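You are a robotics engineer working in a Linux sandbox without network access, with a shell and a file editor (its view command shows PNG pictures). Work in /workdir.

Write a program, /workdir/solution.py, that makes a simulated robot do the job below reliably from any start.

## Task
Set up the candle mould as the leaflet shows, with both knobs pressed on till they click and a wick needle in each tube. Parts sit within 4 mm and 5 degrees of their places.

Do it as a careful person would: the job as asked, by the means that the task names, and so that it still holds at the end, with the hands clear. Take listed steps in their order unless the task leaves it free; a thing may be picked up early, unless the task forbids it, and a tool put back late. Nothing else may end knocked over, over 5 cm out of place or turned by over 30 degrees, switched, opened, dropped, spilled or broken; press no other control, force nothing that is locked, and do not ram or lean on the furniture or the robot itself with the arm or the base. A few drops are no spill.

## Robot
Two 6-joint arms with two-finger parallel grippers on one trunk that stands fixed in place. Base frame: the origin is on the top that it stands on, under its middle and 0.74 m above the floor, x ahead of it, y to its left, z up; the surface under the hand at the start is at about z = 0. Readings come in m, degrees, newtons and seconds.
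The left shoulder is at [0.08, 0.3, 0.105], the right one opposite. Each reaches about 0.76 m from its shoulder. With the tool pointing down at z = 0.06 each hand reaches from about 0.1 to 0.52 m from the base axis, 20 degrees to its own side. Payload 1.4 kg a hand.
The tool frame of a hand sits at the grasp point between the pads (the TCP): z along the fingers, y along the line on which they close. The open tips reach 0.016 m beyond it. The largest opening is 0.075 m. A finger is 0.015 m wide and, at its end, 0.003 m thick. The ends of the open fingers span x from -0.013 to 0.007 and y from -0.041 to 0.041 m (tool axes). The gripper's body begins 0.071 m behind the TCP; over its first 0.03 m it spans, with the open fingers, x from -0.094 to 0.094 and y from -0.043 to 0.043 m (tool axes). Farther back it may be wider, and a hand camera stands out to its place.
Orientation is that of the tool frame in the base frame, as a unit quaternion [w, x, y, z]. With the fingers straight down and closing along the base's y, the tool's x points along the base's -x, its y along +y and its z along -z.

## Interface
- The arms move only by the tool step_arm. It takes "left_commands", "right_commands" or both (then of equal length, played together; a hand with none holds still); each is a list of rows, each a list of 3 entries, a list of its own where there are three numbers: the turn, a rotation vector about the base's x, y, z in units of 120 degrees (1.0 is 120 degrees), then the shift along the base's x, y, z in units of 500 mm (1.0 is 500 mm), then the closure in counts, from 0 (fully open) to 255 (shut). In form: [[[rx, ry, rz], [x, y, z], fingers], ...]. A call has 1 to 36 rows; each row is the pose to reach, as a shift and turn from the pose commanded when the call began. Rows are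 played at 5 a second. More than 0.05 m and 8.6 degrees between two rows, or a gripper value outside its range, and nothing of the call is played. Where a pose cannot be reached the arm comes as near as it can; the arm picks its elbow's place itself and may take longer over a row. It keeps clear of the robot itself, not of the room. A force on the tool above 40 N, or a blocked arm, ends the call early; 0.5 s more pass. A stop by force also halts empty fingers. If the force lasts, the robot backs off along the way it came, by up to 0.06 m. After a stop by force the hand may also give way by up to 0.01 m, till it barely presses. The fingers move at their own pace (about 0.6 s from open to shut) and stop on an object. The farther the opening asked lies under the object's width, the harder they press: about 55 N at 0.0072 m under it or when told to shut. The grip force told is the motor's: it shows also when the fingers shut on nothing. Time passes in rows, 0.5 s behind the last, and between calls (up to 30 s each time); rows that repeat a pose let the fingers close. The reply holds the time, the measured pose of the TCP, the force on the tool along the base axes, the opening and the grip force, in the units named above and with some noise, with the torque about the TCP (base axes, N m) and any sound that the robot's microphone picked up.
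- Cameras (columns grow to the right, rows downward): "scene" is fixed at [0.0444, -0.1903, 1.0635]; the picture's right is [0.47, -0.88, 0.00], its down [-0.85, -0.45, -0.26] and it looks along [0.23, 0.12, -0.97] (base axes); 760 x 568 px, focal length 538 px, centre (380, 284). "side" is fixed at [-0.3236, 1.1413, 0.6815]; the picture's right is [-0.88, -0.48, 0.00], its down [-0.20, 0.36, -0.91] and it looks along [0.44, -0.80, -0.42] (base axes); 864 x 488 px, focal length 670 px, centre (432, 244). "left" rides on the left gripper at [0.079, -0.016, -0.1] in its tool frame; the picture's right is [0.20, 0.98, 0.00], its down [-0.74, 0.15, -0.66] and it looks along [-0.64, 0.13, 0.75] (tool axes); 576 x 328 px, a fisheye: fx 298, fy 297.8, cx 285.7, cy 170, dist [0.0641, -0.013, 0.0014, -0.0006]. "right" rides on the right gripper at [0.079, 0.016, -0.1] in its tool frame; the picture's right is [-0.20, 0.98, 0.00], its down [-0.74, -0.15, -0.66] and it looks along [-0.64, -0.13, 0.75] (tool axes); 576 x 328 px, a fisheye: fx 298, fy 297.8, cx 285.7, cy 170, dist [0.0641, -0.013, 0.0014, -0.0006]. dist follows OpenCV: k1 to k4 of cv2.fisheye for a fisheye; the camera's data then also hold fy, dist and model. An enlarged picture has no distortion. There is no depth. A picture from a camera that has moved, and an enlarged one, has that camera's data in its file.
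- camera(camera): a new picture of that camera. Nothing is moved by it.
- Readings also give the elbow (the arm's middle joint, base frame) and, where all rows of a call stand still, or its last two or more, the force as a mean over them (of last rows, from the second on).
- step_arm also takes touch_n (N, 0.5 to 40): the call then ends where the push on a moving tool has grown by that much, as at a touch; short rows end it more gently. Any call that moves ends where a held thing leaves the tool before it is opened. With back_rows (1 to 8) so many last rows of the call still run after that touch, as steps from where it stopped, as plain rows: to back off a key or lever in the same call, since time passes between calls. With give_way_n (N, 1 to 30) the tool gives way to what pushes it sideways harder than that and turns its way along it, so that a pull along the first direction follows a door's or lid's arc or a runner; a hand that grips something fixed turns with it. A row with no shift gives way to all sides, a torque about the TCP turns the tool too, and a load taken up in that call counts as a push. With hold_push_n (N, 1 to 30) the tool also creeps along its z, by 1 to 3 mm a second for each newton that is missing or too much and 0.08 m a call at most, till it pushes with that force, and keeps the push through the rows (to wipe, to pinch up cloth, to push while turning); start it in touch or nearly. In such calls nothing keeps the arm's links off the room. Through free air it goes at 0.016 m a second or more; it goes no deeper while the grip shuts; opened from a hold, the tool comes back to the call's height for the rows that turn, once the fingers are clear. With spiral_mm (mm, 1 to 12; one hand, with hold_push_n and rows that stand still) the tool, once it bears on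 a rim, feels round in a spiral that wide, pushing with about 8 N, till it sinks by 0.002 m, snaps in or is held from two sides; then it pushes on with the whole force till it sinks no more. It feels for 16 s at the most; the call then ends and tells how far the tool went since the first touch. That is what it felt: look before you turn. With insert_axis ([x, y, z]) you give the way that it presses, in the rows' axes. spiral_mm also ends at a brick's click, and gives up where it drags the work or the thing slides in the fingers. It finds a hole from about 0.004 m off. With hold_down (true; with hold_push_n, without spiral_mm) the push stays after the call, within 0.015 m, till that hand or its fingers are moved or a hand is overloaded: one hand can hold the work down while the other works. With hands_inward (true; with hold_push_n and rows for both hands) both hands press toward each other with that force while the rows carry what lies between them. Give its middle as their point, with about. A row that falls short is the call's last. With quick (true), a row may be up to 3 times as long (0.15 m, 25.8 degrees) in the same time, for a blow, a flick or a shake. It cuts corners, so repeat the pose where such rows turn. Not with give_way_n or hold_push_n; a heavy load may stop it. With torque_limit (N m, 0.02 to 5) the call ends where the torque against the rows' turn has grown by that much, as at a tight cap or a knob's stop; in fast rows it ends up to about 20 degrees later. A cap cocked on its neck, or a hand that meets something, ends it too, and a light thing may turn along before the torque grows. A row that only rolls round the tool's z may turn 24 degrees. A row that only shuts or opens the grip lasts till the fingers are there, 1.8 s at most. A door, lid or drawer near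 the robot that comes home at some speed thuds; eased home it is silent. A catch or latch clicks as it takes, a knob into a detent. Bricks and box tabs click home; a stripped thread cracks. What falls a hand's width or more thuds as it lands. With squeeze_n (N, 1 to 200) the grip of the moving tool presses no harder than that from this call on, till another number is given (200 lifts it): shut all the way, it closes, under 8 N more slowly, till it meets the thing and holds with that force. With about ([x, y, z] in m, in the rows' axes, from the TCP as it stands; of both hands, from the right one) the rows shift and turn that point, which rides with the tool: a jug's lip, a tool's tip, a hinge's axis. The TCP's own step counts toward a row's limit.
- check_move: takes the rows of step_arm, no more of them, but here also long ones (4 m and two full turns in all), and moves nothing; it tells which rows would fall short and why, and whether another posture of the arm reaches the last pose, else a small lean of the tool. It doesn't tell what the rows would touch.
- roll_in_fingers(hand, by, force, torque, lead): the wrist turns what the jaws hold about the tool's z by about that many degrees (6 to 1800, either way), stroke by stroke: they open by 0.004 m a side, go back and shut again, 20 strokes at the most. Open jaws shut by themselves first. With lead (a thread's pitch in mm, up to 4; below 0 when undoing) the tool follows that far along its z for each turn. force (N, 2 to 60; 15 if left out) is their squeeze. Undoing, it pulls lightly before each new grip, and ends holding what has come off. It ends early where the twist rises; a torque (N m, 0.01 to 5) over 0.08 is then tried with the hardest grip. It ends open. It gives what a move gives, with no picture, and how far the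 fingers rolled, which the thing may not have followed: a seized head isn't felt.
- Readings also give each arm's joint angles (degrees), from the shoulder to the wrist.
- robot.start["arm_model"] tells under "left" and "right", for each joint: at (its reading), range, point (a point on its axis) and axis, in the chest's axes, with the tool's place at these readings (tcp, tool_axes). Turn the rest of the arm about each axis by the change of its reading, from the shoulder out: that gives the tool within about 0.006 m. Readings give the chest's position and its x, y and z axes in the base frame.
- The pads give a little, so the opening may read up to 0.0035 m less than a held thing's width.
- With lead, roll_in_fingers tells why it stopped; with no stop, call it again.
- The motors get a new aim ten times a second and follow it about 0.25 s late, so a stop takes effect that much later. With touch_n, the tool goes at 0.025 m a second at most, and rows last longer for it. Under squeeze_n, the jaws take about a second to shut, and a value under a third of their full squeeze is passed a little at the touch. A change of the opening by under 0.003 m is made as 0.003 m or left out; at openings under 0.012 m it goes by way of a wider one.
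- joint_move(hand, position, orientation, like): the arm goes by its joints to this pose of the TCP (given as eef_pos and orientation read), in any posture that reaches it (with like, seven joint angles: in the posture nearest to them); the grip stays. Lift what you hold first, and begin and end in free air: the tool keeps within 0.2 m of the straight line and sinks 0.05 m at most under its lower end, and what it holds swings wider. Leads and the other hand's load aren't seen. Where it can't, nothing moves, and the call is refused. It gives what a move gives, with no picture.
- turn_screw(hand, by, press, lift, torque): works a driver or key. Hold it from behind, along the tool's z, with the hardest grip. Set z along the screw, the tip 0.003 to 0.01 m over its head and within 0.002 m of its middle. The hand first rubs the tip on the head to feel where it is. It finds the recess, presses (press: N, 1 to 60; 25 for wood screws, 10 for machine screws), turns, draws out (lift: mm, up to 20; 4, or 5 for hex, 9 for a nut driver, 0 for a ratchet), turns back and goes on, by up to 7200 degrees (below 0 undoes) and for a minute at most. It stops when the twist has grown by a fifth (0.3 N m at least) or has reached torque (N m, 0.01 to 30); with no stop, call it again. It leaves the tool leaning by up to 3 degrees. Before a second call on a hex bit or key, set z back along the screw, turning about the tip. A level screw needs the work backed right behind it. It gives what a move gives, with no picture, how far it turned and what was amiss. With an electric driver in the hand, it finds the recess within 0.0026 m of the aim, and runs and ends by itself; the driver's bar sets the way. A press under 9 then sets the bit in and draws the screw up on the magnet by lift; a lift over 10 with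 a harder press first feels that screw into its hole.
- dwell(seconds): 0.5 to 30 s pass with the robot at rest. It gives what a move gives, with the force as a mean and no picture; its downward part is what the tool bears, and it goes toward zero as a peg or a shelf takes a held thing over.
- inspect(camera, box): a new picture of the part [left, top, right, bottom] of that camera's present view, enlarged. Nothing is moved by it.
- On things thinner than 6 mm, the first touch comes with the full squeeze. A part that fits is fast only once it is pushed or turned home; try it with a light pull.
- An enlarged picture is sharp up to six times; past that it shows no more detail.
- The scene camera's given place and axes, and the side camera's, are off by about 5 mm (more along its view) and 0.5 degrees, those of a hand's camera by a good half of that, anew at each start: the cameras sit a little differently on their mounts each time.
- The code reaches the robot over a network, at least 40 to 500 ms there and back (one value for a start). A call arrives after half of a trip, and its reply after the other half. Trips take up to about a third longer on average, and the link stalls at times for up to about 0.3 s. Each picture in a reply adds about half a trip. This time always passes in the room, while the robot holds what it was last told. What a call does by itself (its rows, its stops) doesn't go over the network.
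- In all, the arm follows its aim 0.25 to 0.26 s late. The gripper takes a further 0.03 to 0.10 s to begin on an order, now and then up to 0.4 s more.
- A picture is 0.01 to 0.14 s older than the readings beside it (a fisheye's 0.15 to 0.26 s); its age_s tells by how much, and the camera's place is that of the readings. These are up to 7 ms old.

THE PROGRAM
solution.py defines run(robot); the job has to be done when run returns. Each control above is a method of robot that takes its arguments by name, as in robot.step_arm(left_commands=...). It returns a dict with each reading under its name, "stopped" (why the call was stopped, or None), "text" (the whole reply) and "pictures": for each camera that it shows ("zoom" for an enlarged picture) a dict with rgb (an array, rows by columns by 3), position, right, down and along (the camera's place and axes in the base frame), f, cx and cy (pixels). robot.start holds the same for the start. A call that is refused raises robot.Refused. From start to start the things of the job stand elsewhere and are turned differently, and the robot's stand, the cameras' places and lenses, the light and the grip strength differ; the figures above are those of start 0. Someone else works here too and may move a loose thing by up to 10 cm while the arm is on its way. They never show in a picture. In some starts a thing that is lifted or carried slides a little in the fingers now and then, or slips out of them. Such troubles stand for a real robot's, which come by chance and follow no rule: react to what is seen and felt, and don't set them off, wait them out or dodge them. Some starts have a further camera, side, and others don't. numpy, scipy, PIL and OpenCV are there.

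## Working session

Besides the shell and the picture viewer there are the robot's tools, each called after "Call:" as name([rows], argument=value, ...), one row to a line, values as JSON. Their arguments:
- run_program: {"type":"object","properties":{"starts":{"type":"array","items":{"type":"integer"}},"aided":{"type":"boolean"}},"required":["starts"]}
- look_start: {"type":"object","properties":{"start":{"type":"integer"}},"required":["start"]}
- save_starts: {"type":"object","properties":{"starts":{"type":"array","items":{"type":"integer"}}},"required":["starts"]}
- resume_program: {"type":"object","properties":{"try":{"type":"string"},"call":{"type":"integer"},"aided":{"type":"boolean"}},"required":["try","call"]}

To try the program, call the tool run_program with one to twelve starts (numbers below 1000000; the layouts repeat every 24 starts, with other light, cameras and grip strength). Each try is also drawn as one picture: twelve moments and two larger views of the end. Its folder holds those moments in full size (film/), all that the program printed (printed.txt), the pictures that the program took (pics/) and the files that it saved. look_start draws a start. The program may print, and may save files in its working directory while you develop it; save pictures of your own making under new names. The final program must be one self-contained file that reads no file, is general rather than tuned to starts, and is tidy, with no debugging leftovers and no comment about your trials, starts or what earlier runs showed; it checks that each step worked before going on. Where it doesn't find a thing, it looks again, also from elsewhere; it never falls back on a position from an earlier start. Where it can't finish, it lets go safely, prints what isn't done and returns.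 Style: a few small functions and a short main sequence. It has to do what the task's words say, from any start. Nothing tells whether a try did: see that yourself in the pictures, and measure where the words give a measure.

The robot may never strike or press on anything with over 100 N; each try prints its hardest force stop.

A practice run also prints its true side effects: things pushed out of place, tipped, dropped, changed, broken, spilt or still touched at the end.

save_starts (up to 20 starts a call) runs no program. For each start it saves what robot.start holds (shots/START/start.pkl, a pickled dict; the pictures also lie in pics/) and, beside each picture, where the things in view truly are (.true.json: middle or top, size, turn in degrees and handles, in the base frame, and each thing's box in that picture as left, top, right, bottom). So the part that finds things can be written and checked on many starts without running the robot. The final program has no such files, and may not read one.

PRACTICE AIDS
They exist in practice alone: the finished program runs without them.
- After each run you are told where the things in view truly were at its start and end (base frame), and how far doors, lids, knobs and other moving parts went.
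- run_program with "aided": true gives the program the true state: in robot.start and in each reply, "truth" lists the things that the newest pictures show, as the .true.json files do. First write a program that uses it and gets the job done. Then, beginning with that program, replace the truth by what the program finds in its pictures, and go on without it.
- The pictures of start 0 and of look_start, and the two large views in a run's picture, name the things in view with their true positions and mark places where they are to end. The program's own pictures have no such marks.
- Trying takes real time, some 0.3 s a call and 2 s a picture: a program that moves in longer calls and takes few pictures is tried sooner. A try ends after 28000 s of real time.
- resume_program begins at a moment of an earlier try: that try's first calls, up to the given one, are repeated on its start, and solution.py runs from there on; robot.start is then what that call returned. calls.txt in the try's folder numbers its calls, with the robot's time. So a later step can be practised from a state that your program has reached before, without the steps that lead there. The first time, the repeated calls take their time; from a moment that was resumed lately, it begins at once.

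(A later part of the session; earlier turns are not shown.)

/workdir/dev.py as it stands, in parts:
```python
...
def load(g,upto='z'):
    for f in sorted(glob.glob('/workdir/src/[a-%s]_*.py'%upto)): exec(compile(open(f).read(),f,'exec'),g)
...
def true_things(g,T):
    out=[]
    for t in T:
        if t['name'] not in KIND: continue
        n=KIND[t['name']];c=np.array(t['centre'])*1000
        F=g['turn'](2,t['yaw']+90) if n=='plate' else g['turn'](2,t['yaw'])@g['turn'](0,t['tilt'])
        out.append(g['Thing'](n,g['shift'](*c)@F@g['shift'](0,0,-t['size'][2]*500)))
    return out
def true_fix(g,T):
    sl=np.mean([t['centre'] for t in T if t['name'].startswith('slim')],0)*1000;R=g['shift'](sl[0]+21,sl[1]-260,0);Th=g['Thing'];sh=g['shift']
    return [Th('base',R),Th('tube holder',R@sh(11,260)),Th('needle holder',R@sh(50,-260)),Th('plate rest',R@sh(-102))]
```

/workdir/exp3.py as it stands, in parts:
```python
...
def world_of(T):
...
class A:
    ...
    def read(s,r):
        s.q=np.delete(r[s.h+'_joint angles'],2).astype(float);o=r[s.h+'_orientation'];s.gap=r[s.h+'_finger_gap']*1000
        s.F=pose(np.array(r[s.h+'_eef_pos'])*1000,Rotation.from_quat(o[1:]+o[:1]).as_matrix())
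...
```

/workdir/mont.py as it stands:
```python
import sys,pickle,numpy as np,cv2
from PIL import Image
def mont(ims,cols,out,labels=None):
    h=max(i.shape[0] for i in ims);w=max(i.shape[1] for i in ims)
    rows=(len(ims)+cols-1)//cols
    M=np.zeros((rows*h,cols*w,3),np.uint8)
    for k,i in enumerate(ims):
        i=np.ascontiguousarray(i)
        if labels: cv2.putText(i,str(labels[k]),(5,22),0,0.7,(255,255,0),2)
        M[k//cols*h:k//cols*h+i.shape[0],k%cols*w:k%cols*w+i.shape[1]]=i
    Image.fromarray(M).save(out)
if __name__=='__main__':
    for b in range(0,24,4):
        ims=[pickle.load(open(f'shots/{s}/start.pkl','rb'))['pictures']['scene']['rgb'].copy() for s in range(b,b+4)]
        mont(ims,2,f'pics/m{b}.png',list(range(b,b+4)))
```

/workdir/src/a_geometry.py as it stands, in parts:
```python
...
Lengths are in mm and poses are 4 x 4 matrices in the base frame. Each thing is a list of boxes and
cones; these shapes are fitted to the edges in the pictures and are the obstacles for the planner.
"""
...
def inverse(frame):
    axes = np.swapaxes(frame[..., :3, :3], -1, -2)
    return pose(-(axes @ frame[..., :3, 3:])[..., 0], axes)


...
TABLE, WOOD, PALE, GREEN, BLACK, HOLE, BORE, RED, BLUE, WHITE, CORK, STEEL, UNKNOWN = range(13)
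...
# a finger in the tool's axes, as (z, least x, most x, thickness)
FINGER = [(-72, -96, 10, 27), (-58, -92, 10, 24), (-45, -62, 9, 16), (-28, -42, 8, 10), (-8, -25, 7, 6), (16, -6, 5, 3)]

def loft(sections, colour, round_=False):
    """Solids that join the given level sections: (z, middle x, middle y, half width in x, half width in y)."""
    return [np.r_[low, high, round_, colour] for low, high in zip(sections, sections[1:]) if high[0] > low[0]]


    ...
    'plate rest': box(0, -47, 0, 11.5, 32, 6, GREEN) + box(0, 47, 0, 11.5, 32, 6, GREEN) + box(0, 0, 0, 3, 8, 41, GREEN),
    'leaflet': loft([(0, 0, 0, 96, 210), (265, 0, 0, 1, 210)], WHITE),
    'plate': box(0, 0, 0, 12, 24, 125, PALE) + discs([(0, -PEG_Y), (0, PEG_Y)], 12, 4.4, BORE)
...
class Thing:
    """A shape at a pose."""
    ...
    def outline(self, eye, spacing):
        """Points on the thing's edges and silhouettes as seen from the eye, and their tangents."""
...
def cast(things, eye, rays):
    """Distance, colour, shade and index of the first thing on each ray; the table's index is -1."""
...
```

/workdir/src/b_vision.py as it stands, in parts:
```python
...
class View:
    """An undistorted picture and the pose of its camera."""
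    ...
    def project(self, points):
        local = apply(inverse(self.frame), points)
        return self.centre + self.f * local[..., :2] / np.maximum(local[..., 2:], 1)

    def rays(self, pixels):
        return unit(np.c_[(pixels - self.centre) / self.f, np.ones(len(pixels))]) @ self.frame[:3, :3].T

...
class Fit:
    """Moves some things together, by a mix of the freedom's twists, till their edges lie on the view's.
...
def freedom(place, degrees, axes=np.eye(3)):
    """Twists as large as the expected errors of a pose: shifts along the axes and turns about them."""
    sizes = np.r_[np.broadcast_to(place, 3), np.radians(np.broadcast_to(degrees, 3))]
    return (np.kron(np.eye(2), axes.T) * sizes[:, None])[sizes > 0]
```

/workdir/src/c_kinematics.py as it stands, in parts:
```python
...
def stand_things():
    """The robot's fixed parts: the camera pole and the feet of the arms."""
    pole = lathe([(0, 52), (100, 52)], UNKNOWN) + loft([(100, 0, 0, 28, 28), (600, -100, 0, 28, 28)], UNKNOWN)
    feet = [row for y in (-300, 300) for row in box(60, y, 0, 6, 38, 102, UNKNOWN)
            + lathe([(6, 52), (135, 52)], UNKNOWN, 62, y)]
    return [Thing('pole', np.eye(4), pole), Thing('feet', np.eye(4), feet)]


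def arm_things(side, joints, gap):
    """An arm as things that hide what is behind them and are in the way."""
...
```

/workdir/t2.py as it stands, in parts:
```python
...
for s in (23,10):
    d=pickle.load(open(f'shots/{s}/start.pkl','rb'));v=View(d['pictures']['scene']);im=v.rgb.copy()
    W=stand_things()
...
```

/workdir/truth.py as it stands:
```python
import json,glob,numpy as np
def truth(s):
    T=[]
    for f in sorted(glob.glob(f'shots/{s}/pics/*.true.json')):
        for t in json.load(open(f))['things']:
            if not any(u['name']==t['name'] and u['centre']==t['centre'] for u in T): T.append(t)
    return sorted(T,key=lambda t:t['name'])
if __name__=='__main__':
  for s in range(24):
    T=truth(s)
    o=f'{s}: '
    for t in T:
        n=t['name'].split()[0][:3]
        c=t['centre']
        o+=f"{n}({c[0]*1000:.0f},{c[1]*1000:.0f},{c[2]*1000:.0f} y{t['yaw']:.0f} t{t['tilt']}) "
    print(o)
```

View /workdir/pics/a.png

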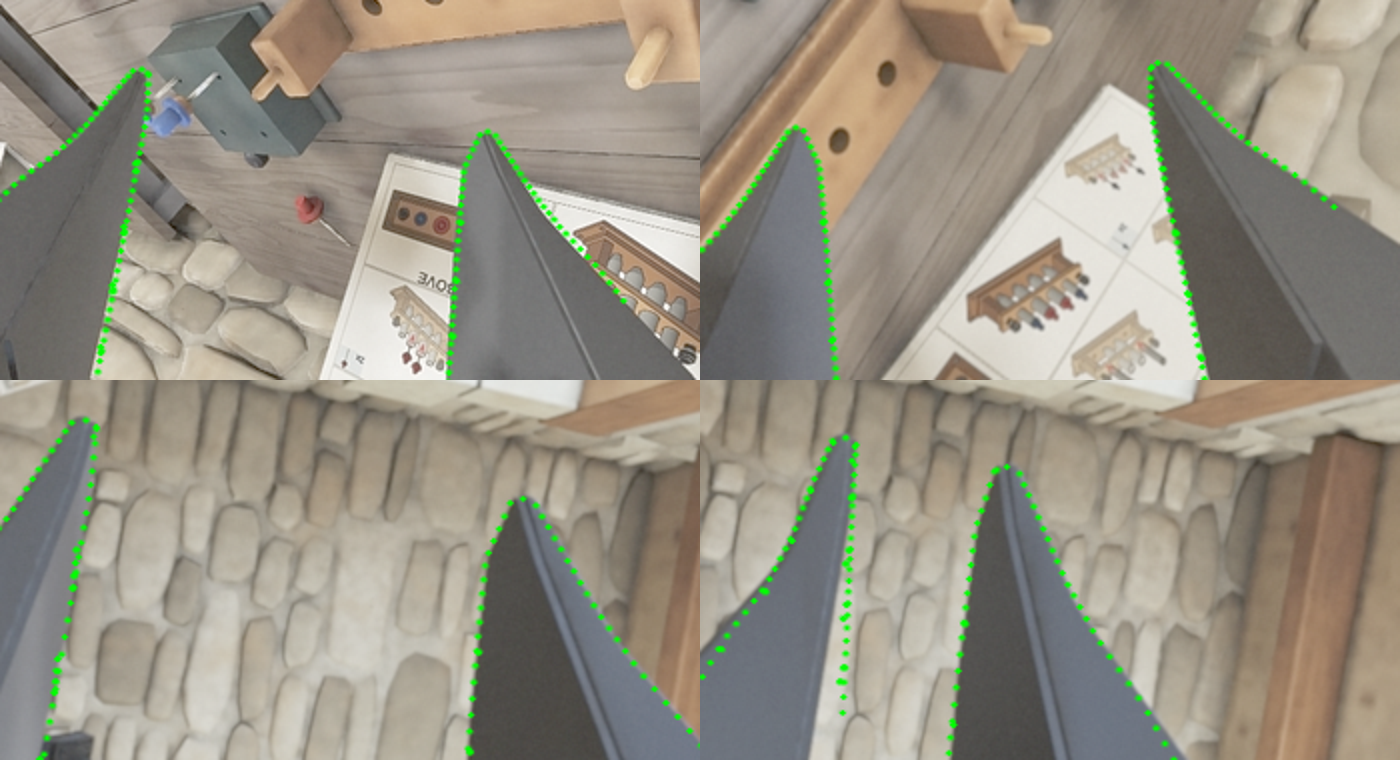

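```bash
cd /workdir && python - <<'E'
s=open('src/a_geometry.py').read()
a=s.index('FINGER = ');b=s.index('\n',a)
s=s[:a]+"FINGER = [(-72, -96, 10, 29), (-58, -92, 9, 29), (-40, -50, 8, 16.5), (-16, -30, 6.7, 8.6), (16, -5.6, 5.4, 2.9)]"+s[b:]
open('src/a_geometry.py','w').write(s)
E
cat > t.py <<'E'
from dev import *;load(globals())
from truth import truth
src=open('exp3.py').read();exec(src[:src.index('class A')])
ims=[]
for s in (0,10,6):
    st=pickle.load(open(f'shots/{s}/start.pkl','rb'));W=world_of(truth(s));L=[t for t in W if t.name=='leaflet'][0];print([t for t in truth(s) if 'leaf' in t['name']])
    for cam in('scene','side'):
        v=View(st['pictures'][cam]);v.frame=inverse(Fit(v,W[:4],W[4:],freedom(5,0.5),v.eye,3).motion)@v.frame
        im=cv2.resize(v.rgb,None,fx=2,fy=2,interpolation=cv2.INTER_CUBIC)
        for p in v.project(L.outline(v.eye,8)[0]): cv2.circle(im,tuple(np.round(p*2+.5).astype(int).tolist()),1,(0,255,0),-1)
        c=(v.project(L.middle)*2).astype(int);x,y=max(c[0]-280,0),max(c[1]-250,0);ims.append(im[y:y+500,x:x+560])
mont(ims[::2]+ims[1::2],3,'pics/a.png')
E
python t.py
```

```text
[{'name': 'candle mould leaflet', 'centre': [0.562, 0.001, 0.133], 'size': [0.42, 0.193, 0.265], 'yaw': -82.0, 'tilt': 0, 'foot_top_z': [0.0, 0.265], 'box': [-69, 54, 218, 494]}]
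[{'name': 'candle mould leaflet', 'centre': [0.622, 0.124, 0.133], 'size': [0.42, 0.193, 0.265], 'yaw': -104.0, 'tilt': 0, 'foot_top_z': [0.0, 0.265], 'box': [-70, 63, 296, 486]}]
[{'name': 'candle mould leaflet', 'centre': [0.639, -0.214, 0.133], 'size': [0.42, 0.193, 0.265], 'yaw': -91.0, 'tilt': 0, 'foot_top_z': [0.0, 0.265], 'box': [-73, 142, 127, 475]}]
```

View /workdir/pics/a.png

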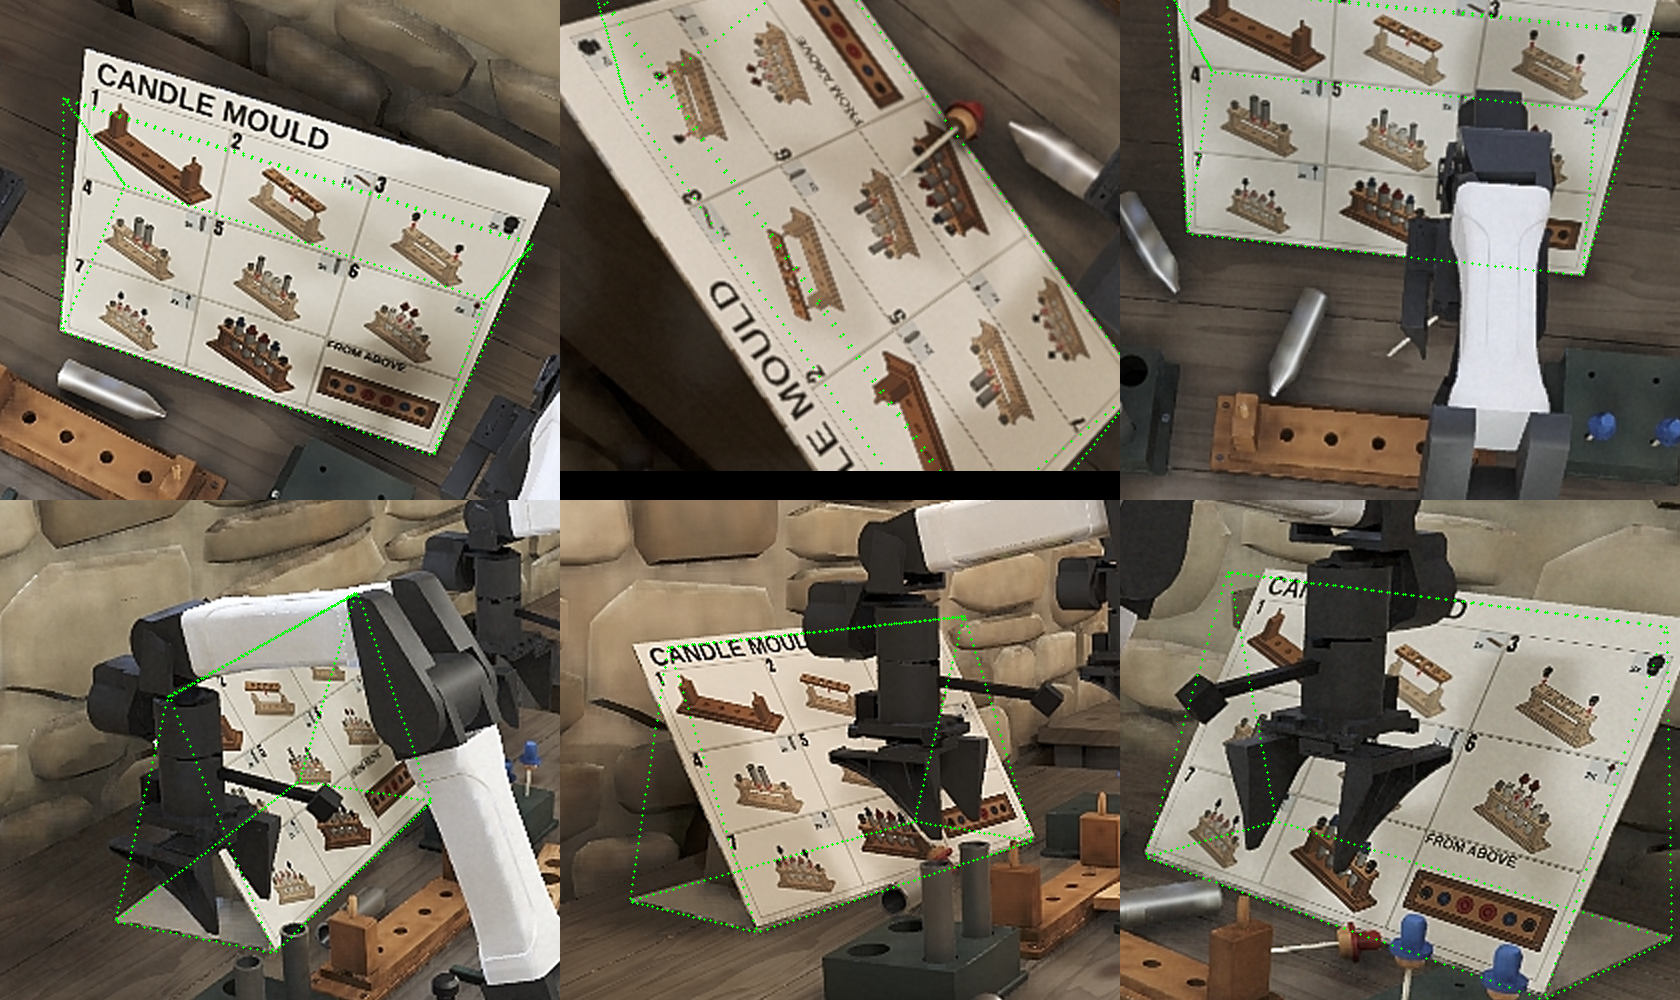

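```bash
cd /workdir && cat >> dev.py <<'E'
def survey_data(s):
    return pickle.load(open(glob.glob('/workdir/runs/00[89]_start%d/exp4.pkl'%s)[0],'rb'))
E
cat > t.py <<'E'
from dev import *;load(globals())
from truth import truth
src=open('exp3.py').read();exec(src[:src.index('class A')])
R=[]
for s in (0,1,2,3,4,5,6,7,10,12,13,14):
    P=survey_data(s)[2];W=world_of(truth(s));L=[t for t in W if t.name=='leaflet'][0]
    v=View(P['full']);v.frame=inverse(Fit(v,W[:4],W[4:],freedom(5,0.5),v.eye,3).motion)@v.frame
    R.append([Fit(v,[Thing('l',L.frame,loft([(0,0,0,96,210),(265,r,0,1,210)],WHITE))],[],freedom([1,1,0],[0,0,.3]),L.middle,6,100).quality for r in range(30,76,4)])
print(np.arange(30,76,4));print(np.mean(R,0))
ims=[]
for s in (4,5,11,16,18,23):
    T=survey_data(s)[2]['tiles'];print([(t['rgb'].shape,t['f'],t['cx'],t['cy']) for t in T])
    im=np.vstack([np.hstack([T[0]['rgb'],T[1]['rgb']]),np.hstack([T[2]['rgb'],T[3]['rgb']])]);ims.append(cv2.resize(im,(760,568),interpolation=cv2.INTER_AREA))
mont(ims,3,'pics/a.png')
E
python t.py
```

```text
[30 34 38 42 46 50 54 58 62 66 70 74]
[0.64 0.63 0.67 0.68 0.71 0.82 0.92 0.83 0.7  0.55 0.52 0.51]
[((568, 760, 3), 1189.4, 760.0, 568.0), ((568, 760, 3), 1189.4, 0.0, 568.0), ((568, 760, 3), 1189.4, 760.0, 0.0), ((568, 760, 3), 1189.4, 0.0, 0.0)]
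[((568, 760, 3), 1290.0, 760.0, 568.0), ((568, 760, 3), 1290.0, 0.0, 568.0), ((568, 760, 3), 1290.0, 760.0, 0.0), ((568, 760, 3), 1290.0, 0.0, 0.0)]
[((568, 760, 3), 1513.4, 760.0, 568.0), ((568, 760, 3), 1513.4, 0.0, 568.0), ((568, 760, 3), 1513.4, 760.0, 0.0), ((568, 760, 3), 1513.4, 0.0, 0.0)]
[((568, 760, 3), 1346.8, 760.0, 568.0), ((568, 760, 3), 1346.8, 0.0, 568.0), ((568, 760, 3), 1346.8, 760.0, 0.0), ((568, 760, 3), 1346.8, 0.0, 0.0)]
[((568, 760, 3), 1252.3, 760.0, 568.0), ((568, 760, 3), 1252.3, 0.0, 568.0), ((568, 760, 3), 1252.3, 760.0, 0.0), ((568, 760, 3), 1252.3, 0.0, 0.0)]
[((568, 760, 3), 1144.5, 760.0, 568.0), ((568, 760, 3), 1144.5, 0.0, 568.0), ((568, 760, 3), 1144.5, 760.0, 0.0), ((568, 760, 3), 1144.5, 0.0, 0.0)]
```

View /workdir/pics/a.png

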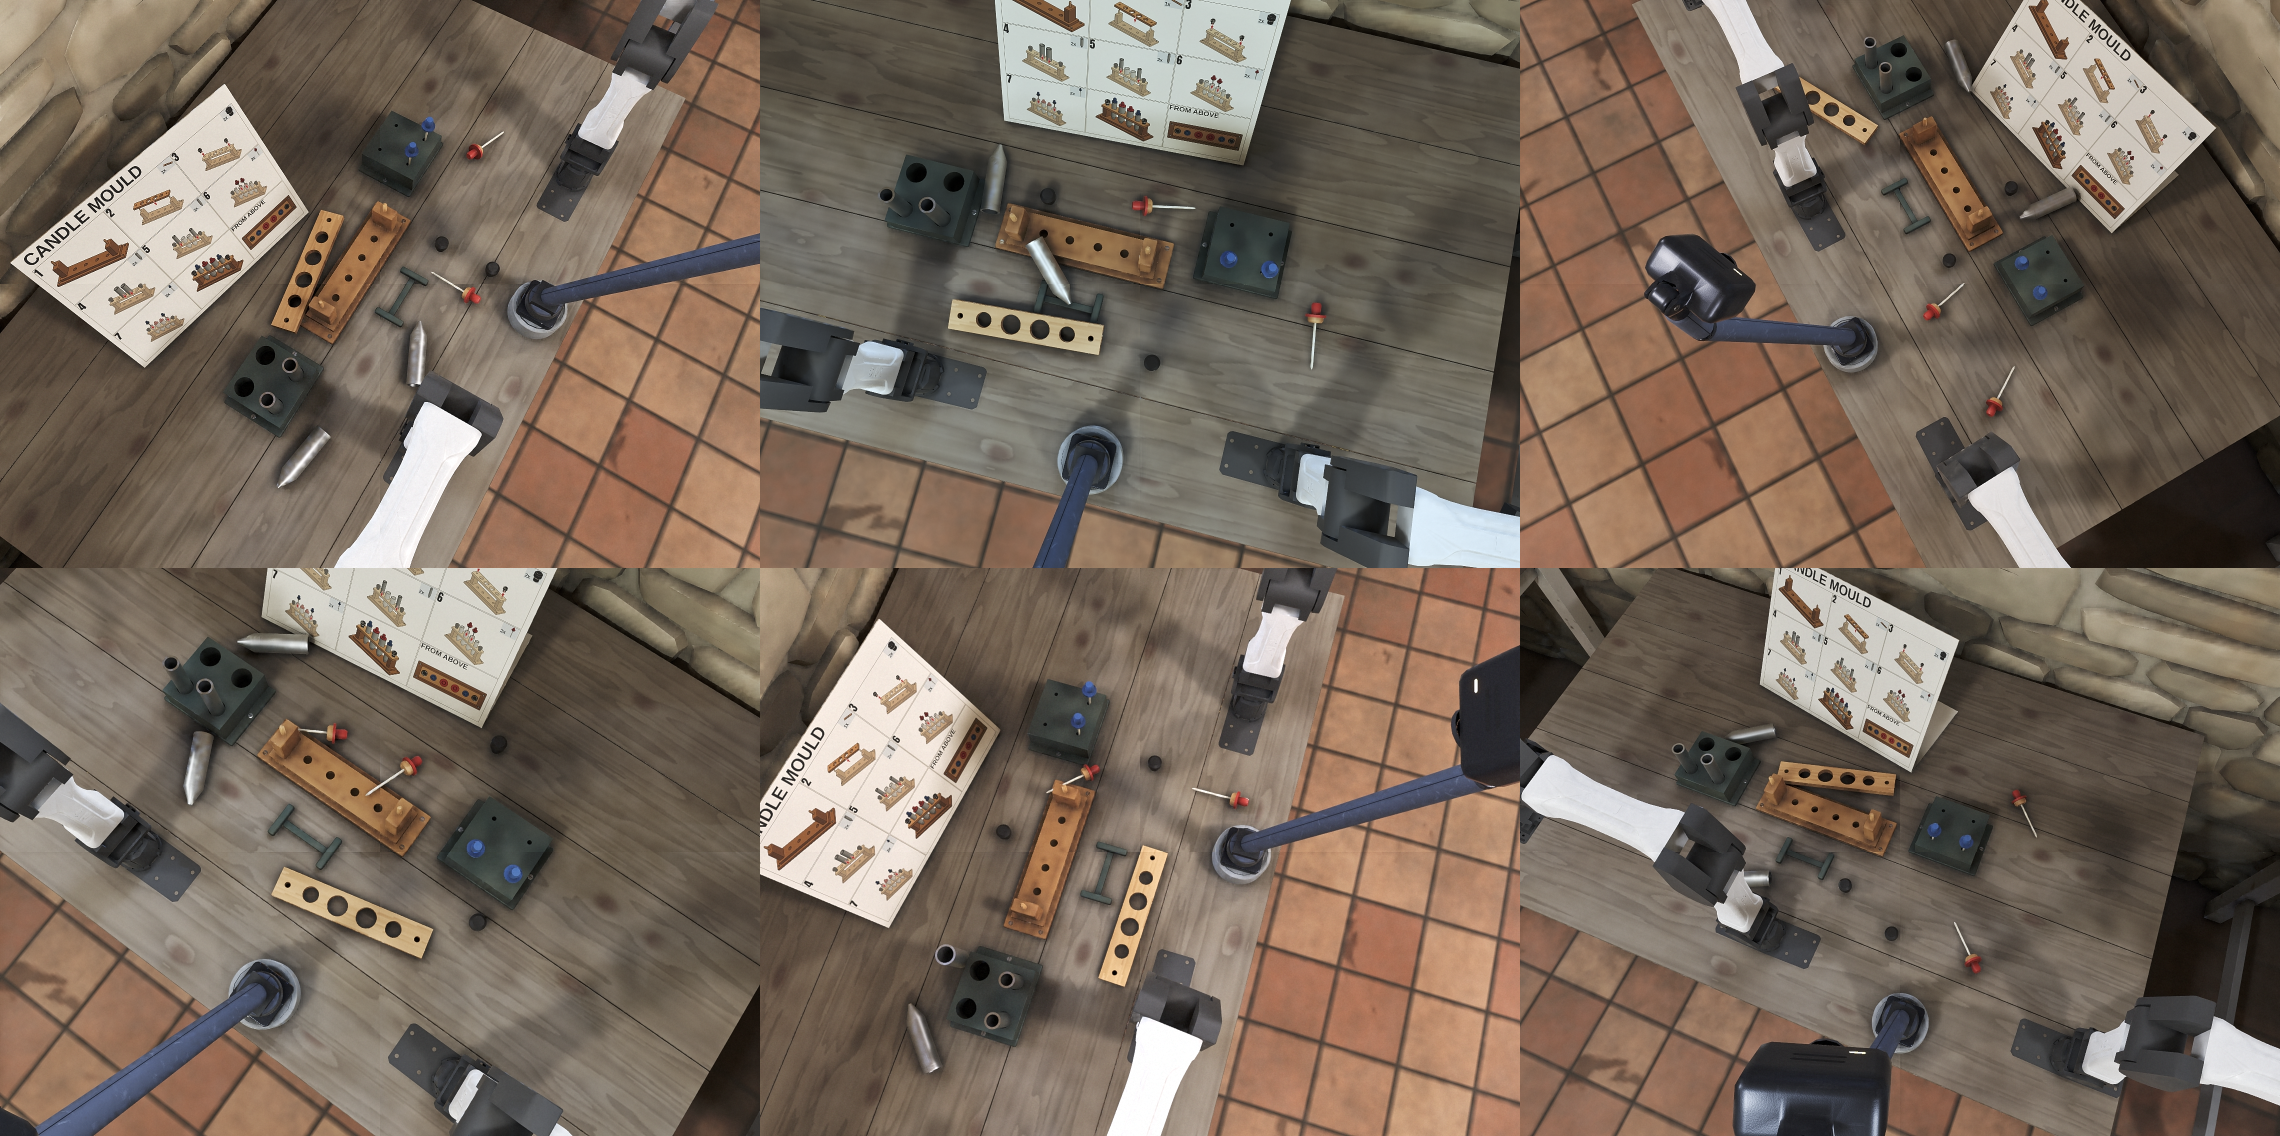

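```bash
cd /workdir && sed -i "s/(265, 0, 0, 1, 210)/(265, 54, 0, 1, 210)/" src/a_geometry.py && cat >> dev.py <<'E'
def stitched(P):
    T=P['tiles'];return dict(T[0],rgb=np.vstack([np.hstack([T[0]['rgb'],T[1]['rgb']]),np.hstack([T[2]['rgb'],T[3]['rgb']])]))
def true_world(g,s):
    from truth import truth
    T=truth(s);W=true_fix(g,T)+true_things(g,T)
    for t in T:
        if 'leaflet' in t['name']: W.append(g['Thing']('leaflet',g['shift'](t['centre'][0]*1000,t['centre'][1]*1000)@g['turn'](2,t['yaw']+90)))
    return W
E
cat > t.py <<'E'
from dev import *;load(globals())
S={};ims=[]
for s in range(24):
    P=survey_data(s)[2];W=true_world(globals(),s)
    v=View(stitched(P));f=Fit(v,W[:4],W[4:],freedom(5,0.5),v.eye,3);v.frame=inverse(f.motion)@v.frame
    O=W+stand_things()+arm_things(-1,P['park']['left'],75)+arm_things(1,P['park']['right'],75)
    px=np.stack(np.meshgrid(np.arange(0,1520,2),np.arange(0,1136,2)),-1).reshape(-1,2).astype(float);rays=v.rays(px)
    near,col,shade,which=cast(O,v.eye,rays);pt=v.eye+rays*near[:,None]
    col=col.reshape(568,760);t=v.tone[::2,::2];ok=((pt[:,0]>80)&(pt[:,0]<500)&(abs(pt[:,1])<450)).reshape(568,760)
    ref=np.median(t[ok&(col==TABLE)],0);d=t-ref;F=np.stack([d.mean(-1),d[...,0]-d[...,1],d[...,1]-d[...,2]],-1)
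    print(s,round(f.quality,2),(np.exp(ref)-25).round(),end=' | ')
    for c in range(12):
        m=cv2.erode((col==c).astype(np.uint8),np.ones((2,2)))>0
        if c==TABLE: m&=ok
        if m.sum()>10: S.setdefault(c,[]).append(F[m][np.random.randint(m.sum(),size=300)])
print()
for c in sorted(S):
    a=np.vstack(S[c]);q=np.percentile(a,[10,50,90],axis=0);print('TABLE WOOD PALE GREEN BLACK HOLE BORE RED BLUE WHITE CORK STEEL'.split()[c],q[1],(q[2]-q[0])/2.56,np.std([np.median(x,0) for x in S[c]],0))
E
python t.py
```

```text
0 0.75 [109.  98.  88.] | 1 0.82 [101.  89.  76.] | 2 0.73 [100.  89.  77.] | 3 0.7 [112.  97.  84.] | 4 0.74 [107.  94.  80.] | 5 0.72 [94. 90. 80.] | 6 0.75 [97. 87. 78.] | 7 0.65 [113.  97.  80.] | 8 0.71 [114. 102.  87.] | 9 0.68 [104.  94.  82.] | 10 0.75 [99. 86. 71.] | 11 0.77 [100.  88.  75.] | 12 0.8 [101.  91.  79.] | 13 0.7 [100.  88.  75.] | 14 0.8 [97. 84. 72.] | 15 0.73 [108.  98.  85.] | 16 0.7 [112. 102.  90.] | 17 0.72 [111.  99.  86.] | 18 0.7 [117. 102.  88.] | 19 0.78 [109.  95.  80.] | 20 0.77 [98. 89. 76.] | 21 0.7 [114. 101.  87.] | 22 0.73 [98. 87. 75.] | 23 0.74 [99. 89. 78.] | 
TABLE [ 0.   -0.   -0.01] [0.2  0.02 0.03] [0.01 0.   0.01]
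WOOD [0.04 0.19 0.2 ] [0.25 0.03 0.06] [0.03 0.01 0.01]
PALE [0.47 0.06 0.15] [0.13 0.05 0.05] [0.1  0.04 0.04]
GREEN [-0.36 -0.15 -0.06] [0.16 0.03 0.02] [0.04 0.01 0.01]
BLACK [-0.6  -0.06 -0.09] [0.17 0.02 0.03] [0.09 0.01 0.01]
HOLE [-1.21 -0.09 -0.08] [0.29 0.09 0.08] [0.13 0.01 0.02]
BORE [-0.56 -0.01 -0.04] [0.27 0.07 0.07] [0.15 0.02 0.01]
RED [-0.27  0.62 -0.04] [0.25 0.25 0.03] [0.09 0.19 0.01]
BLUE [-0.14 -0.29 -0.49] [0.19 0.05 0.05] [0.07 0.02 0.01]
WHITE [ 0.65 -0.07 -0.06] [0.36 0.05 0.06] [0.19 0.01 0.02]
CORK [0.2  0.15 0.18] [0.28 0.07 0.07] [0.17 0.04 0.05]
STEEL [ 0.1  -0.07 -0.07] [0.39 0.03 0.04] [0.13 0.01 0.02]
```

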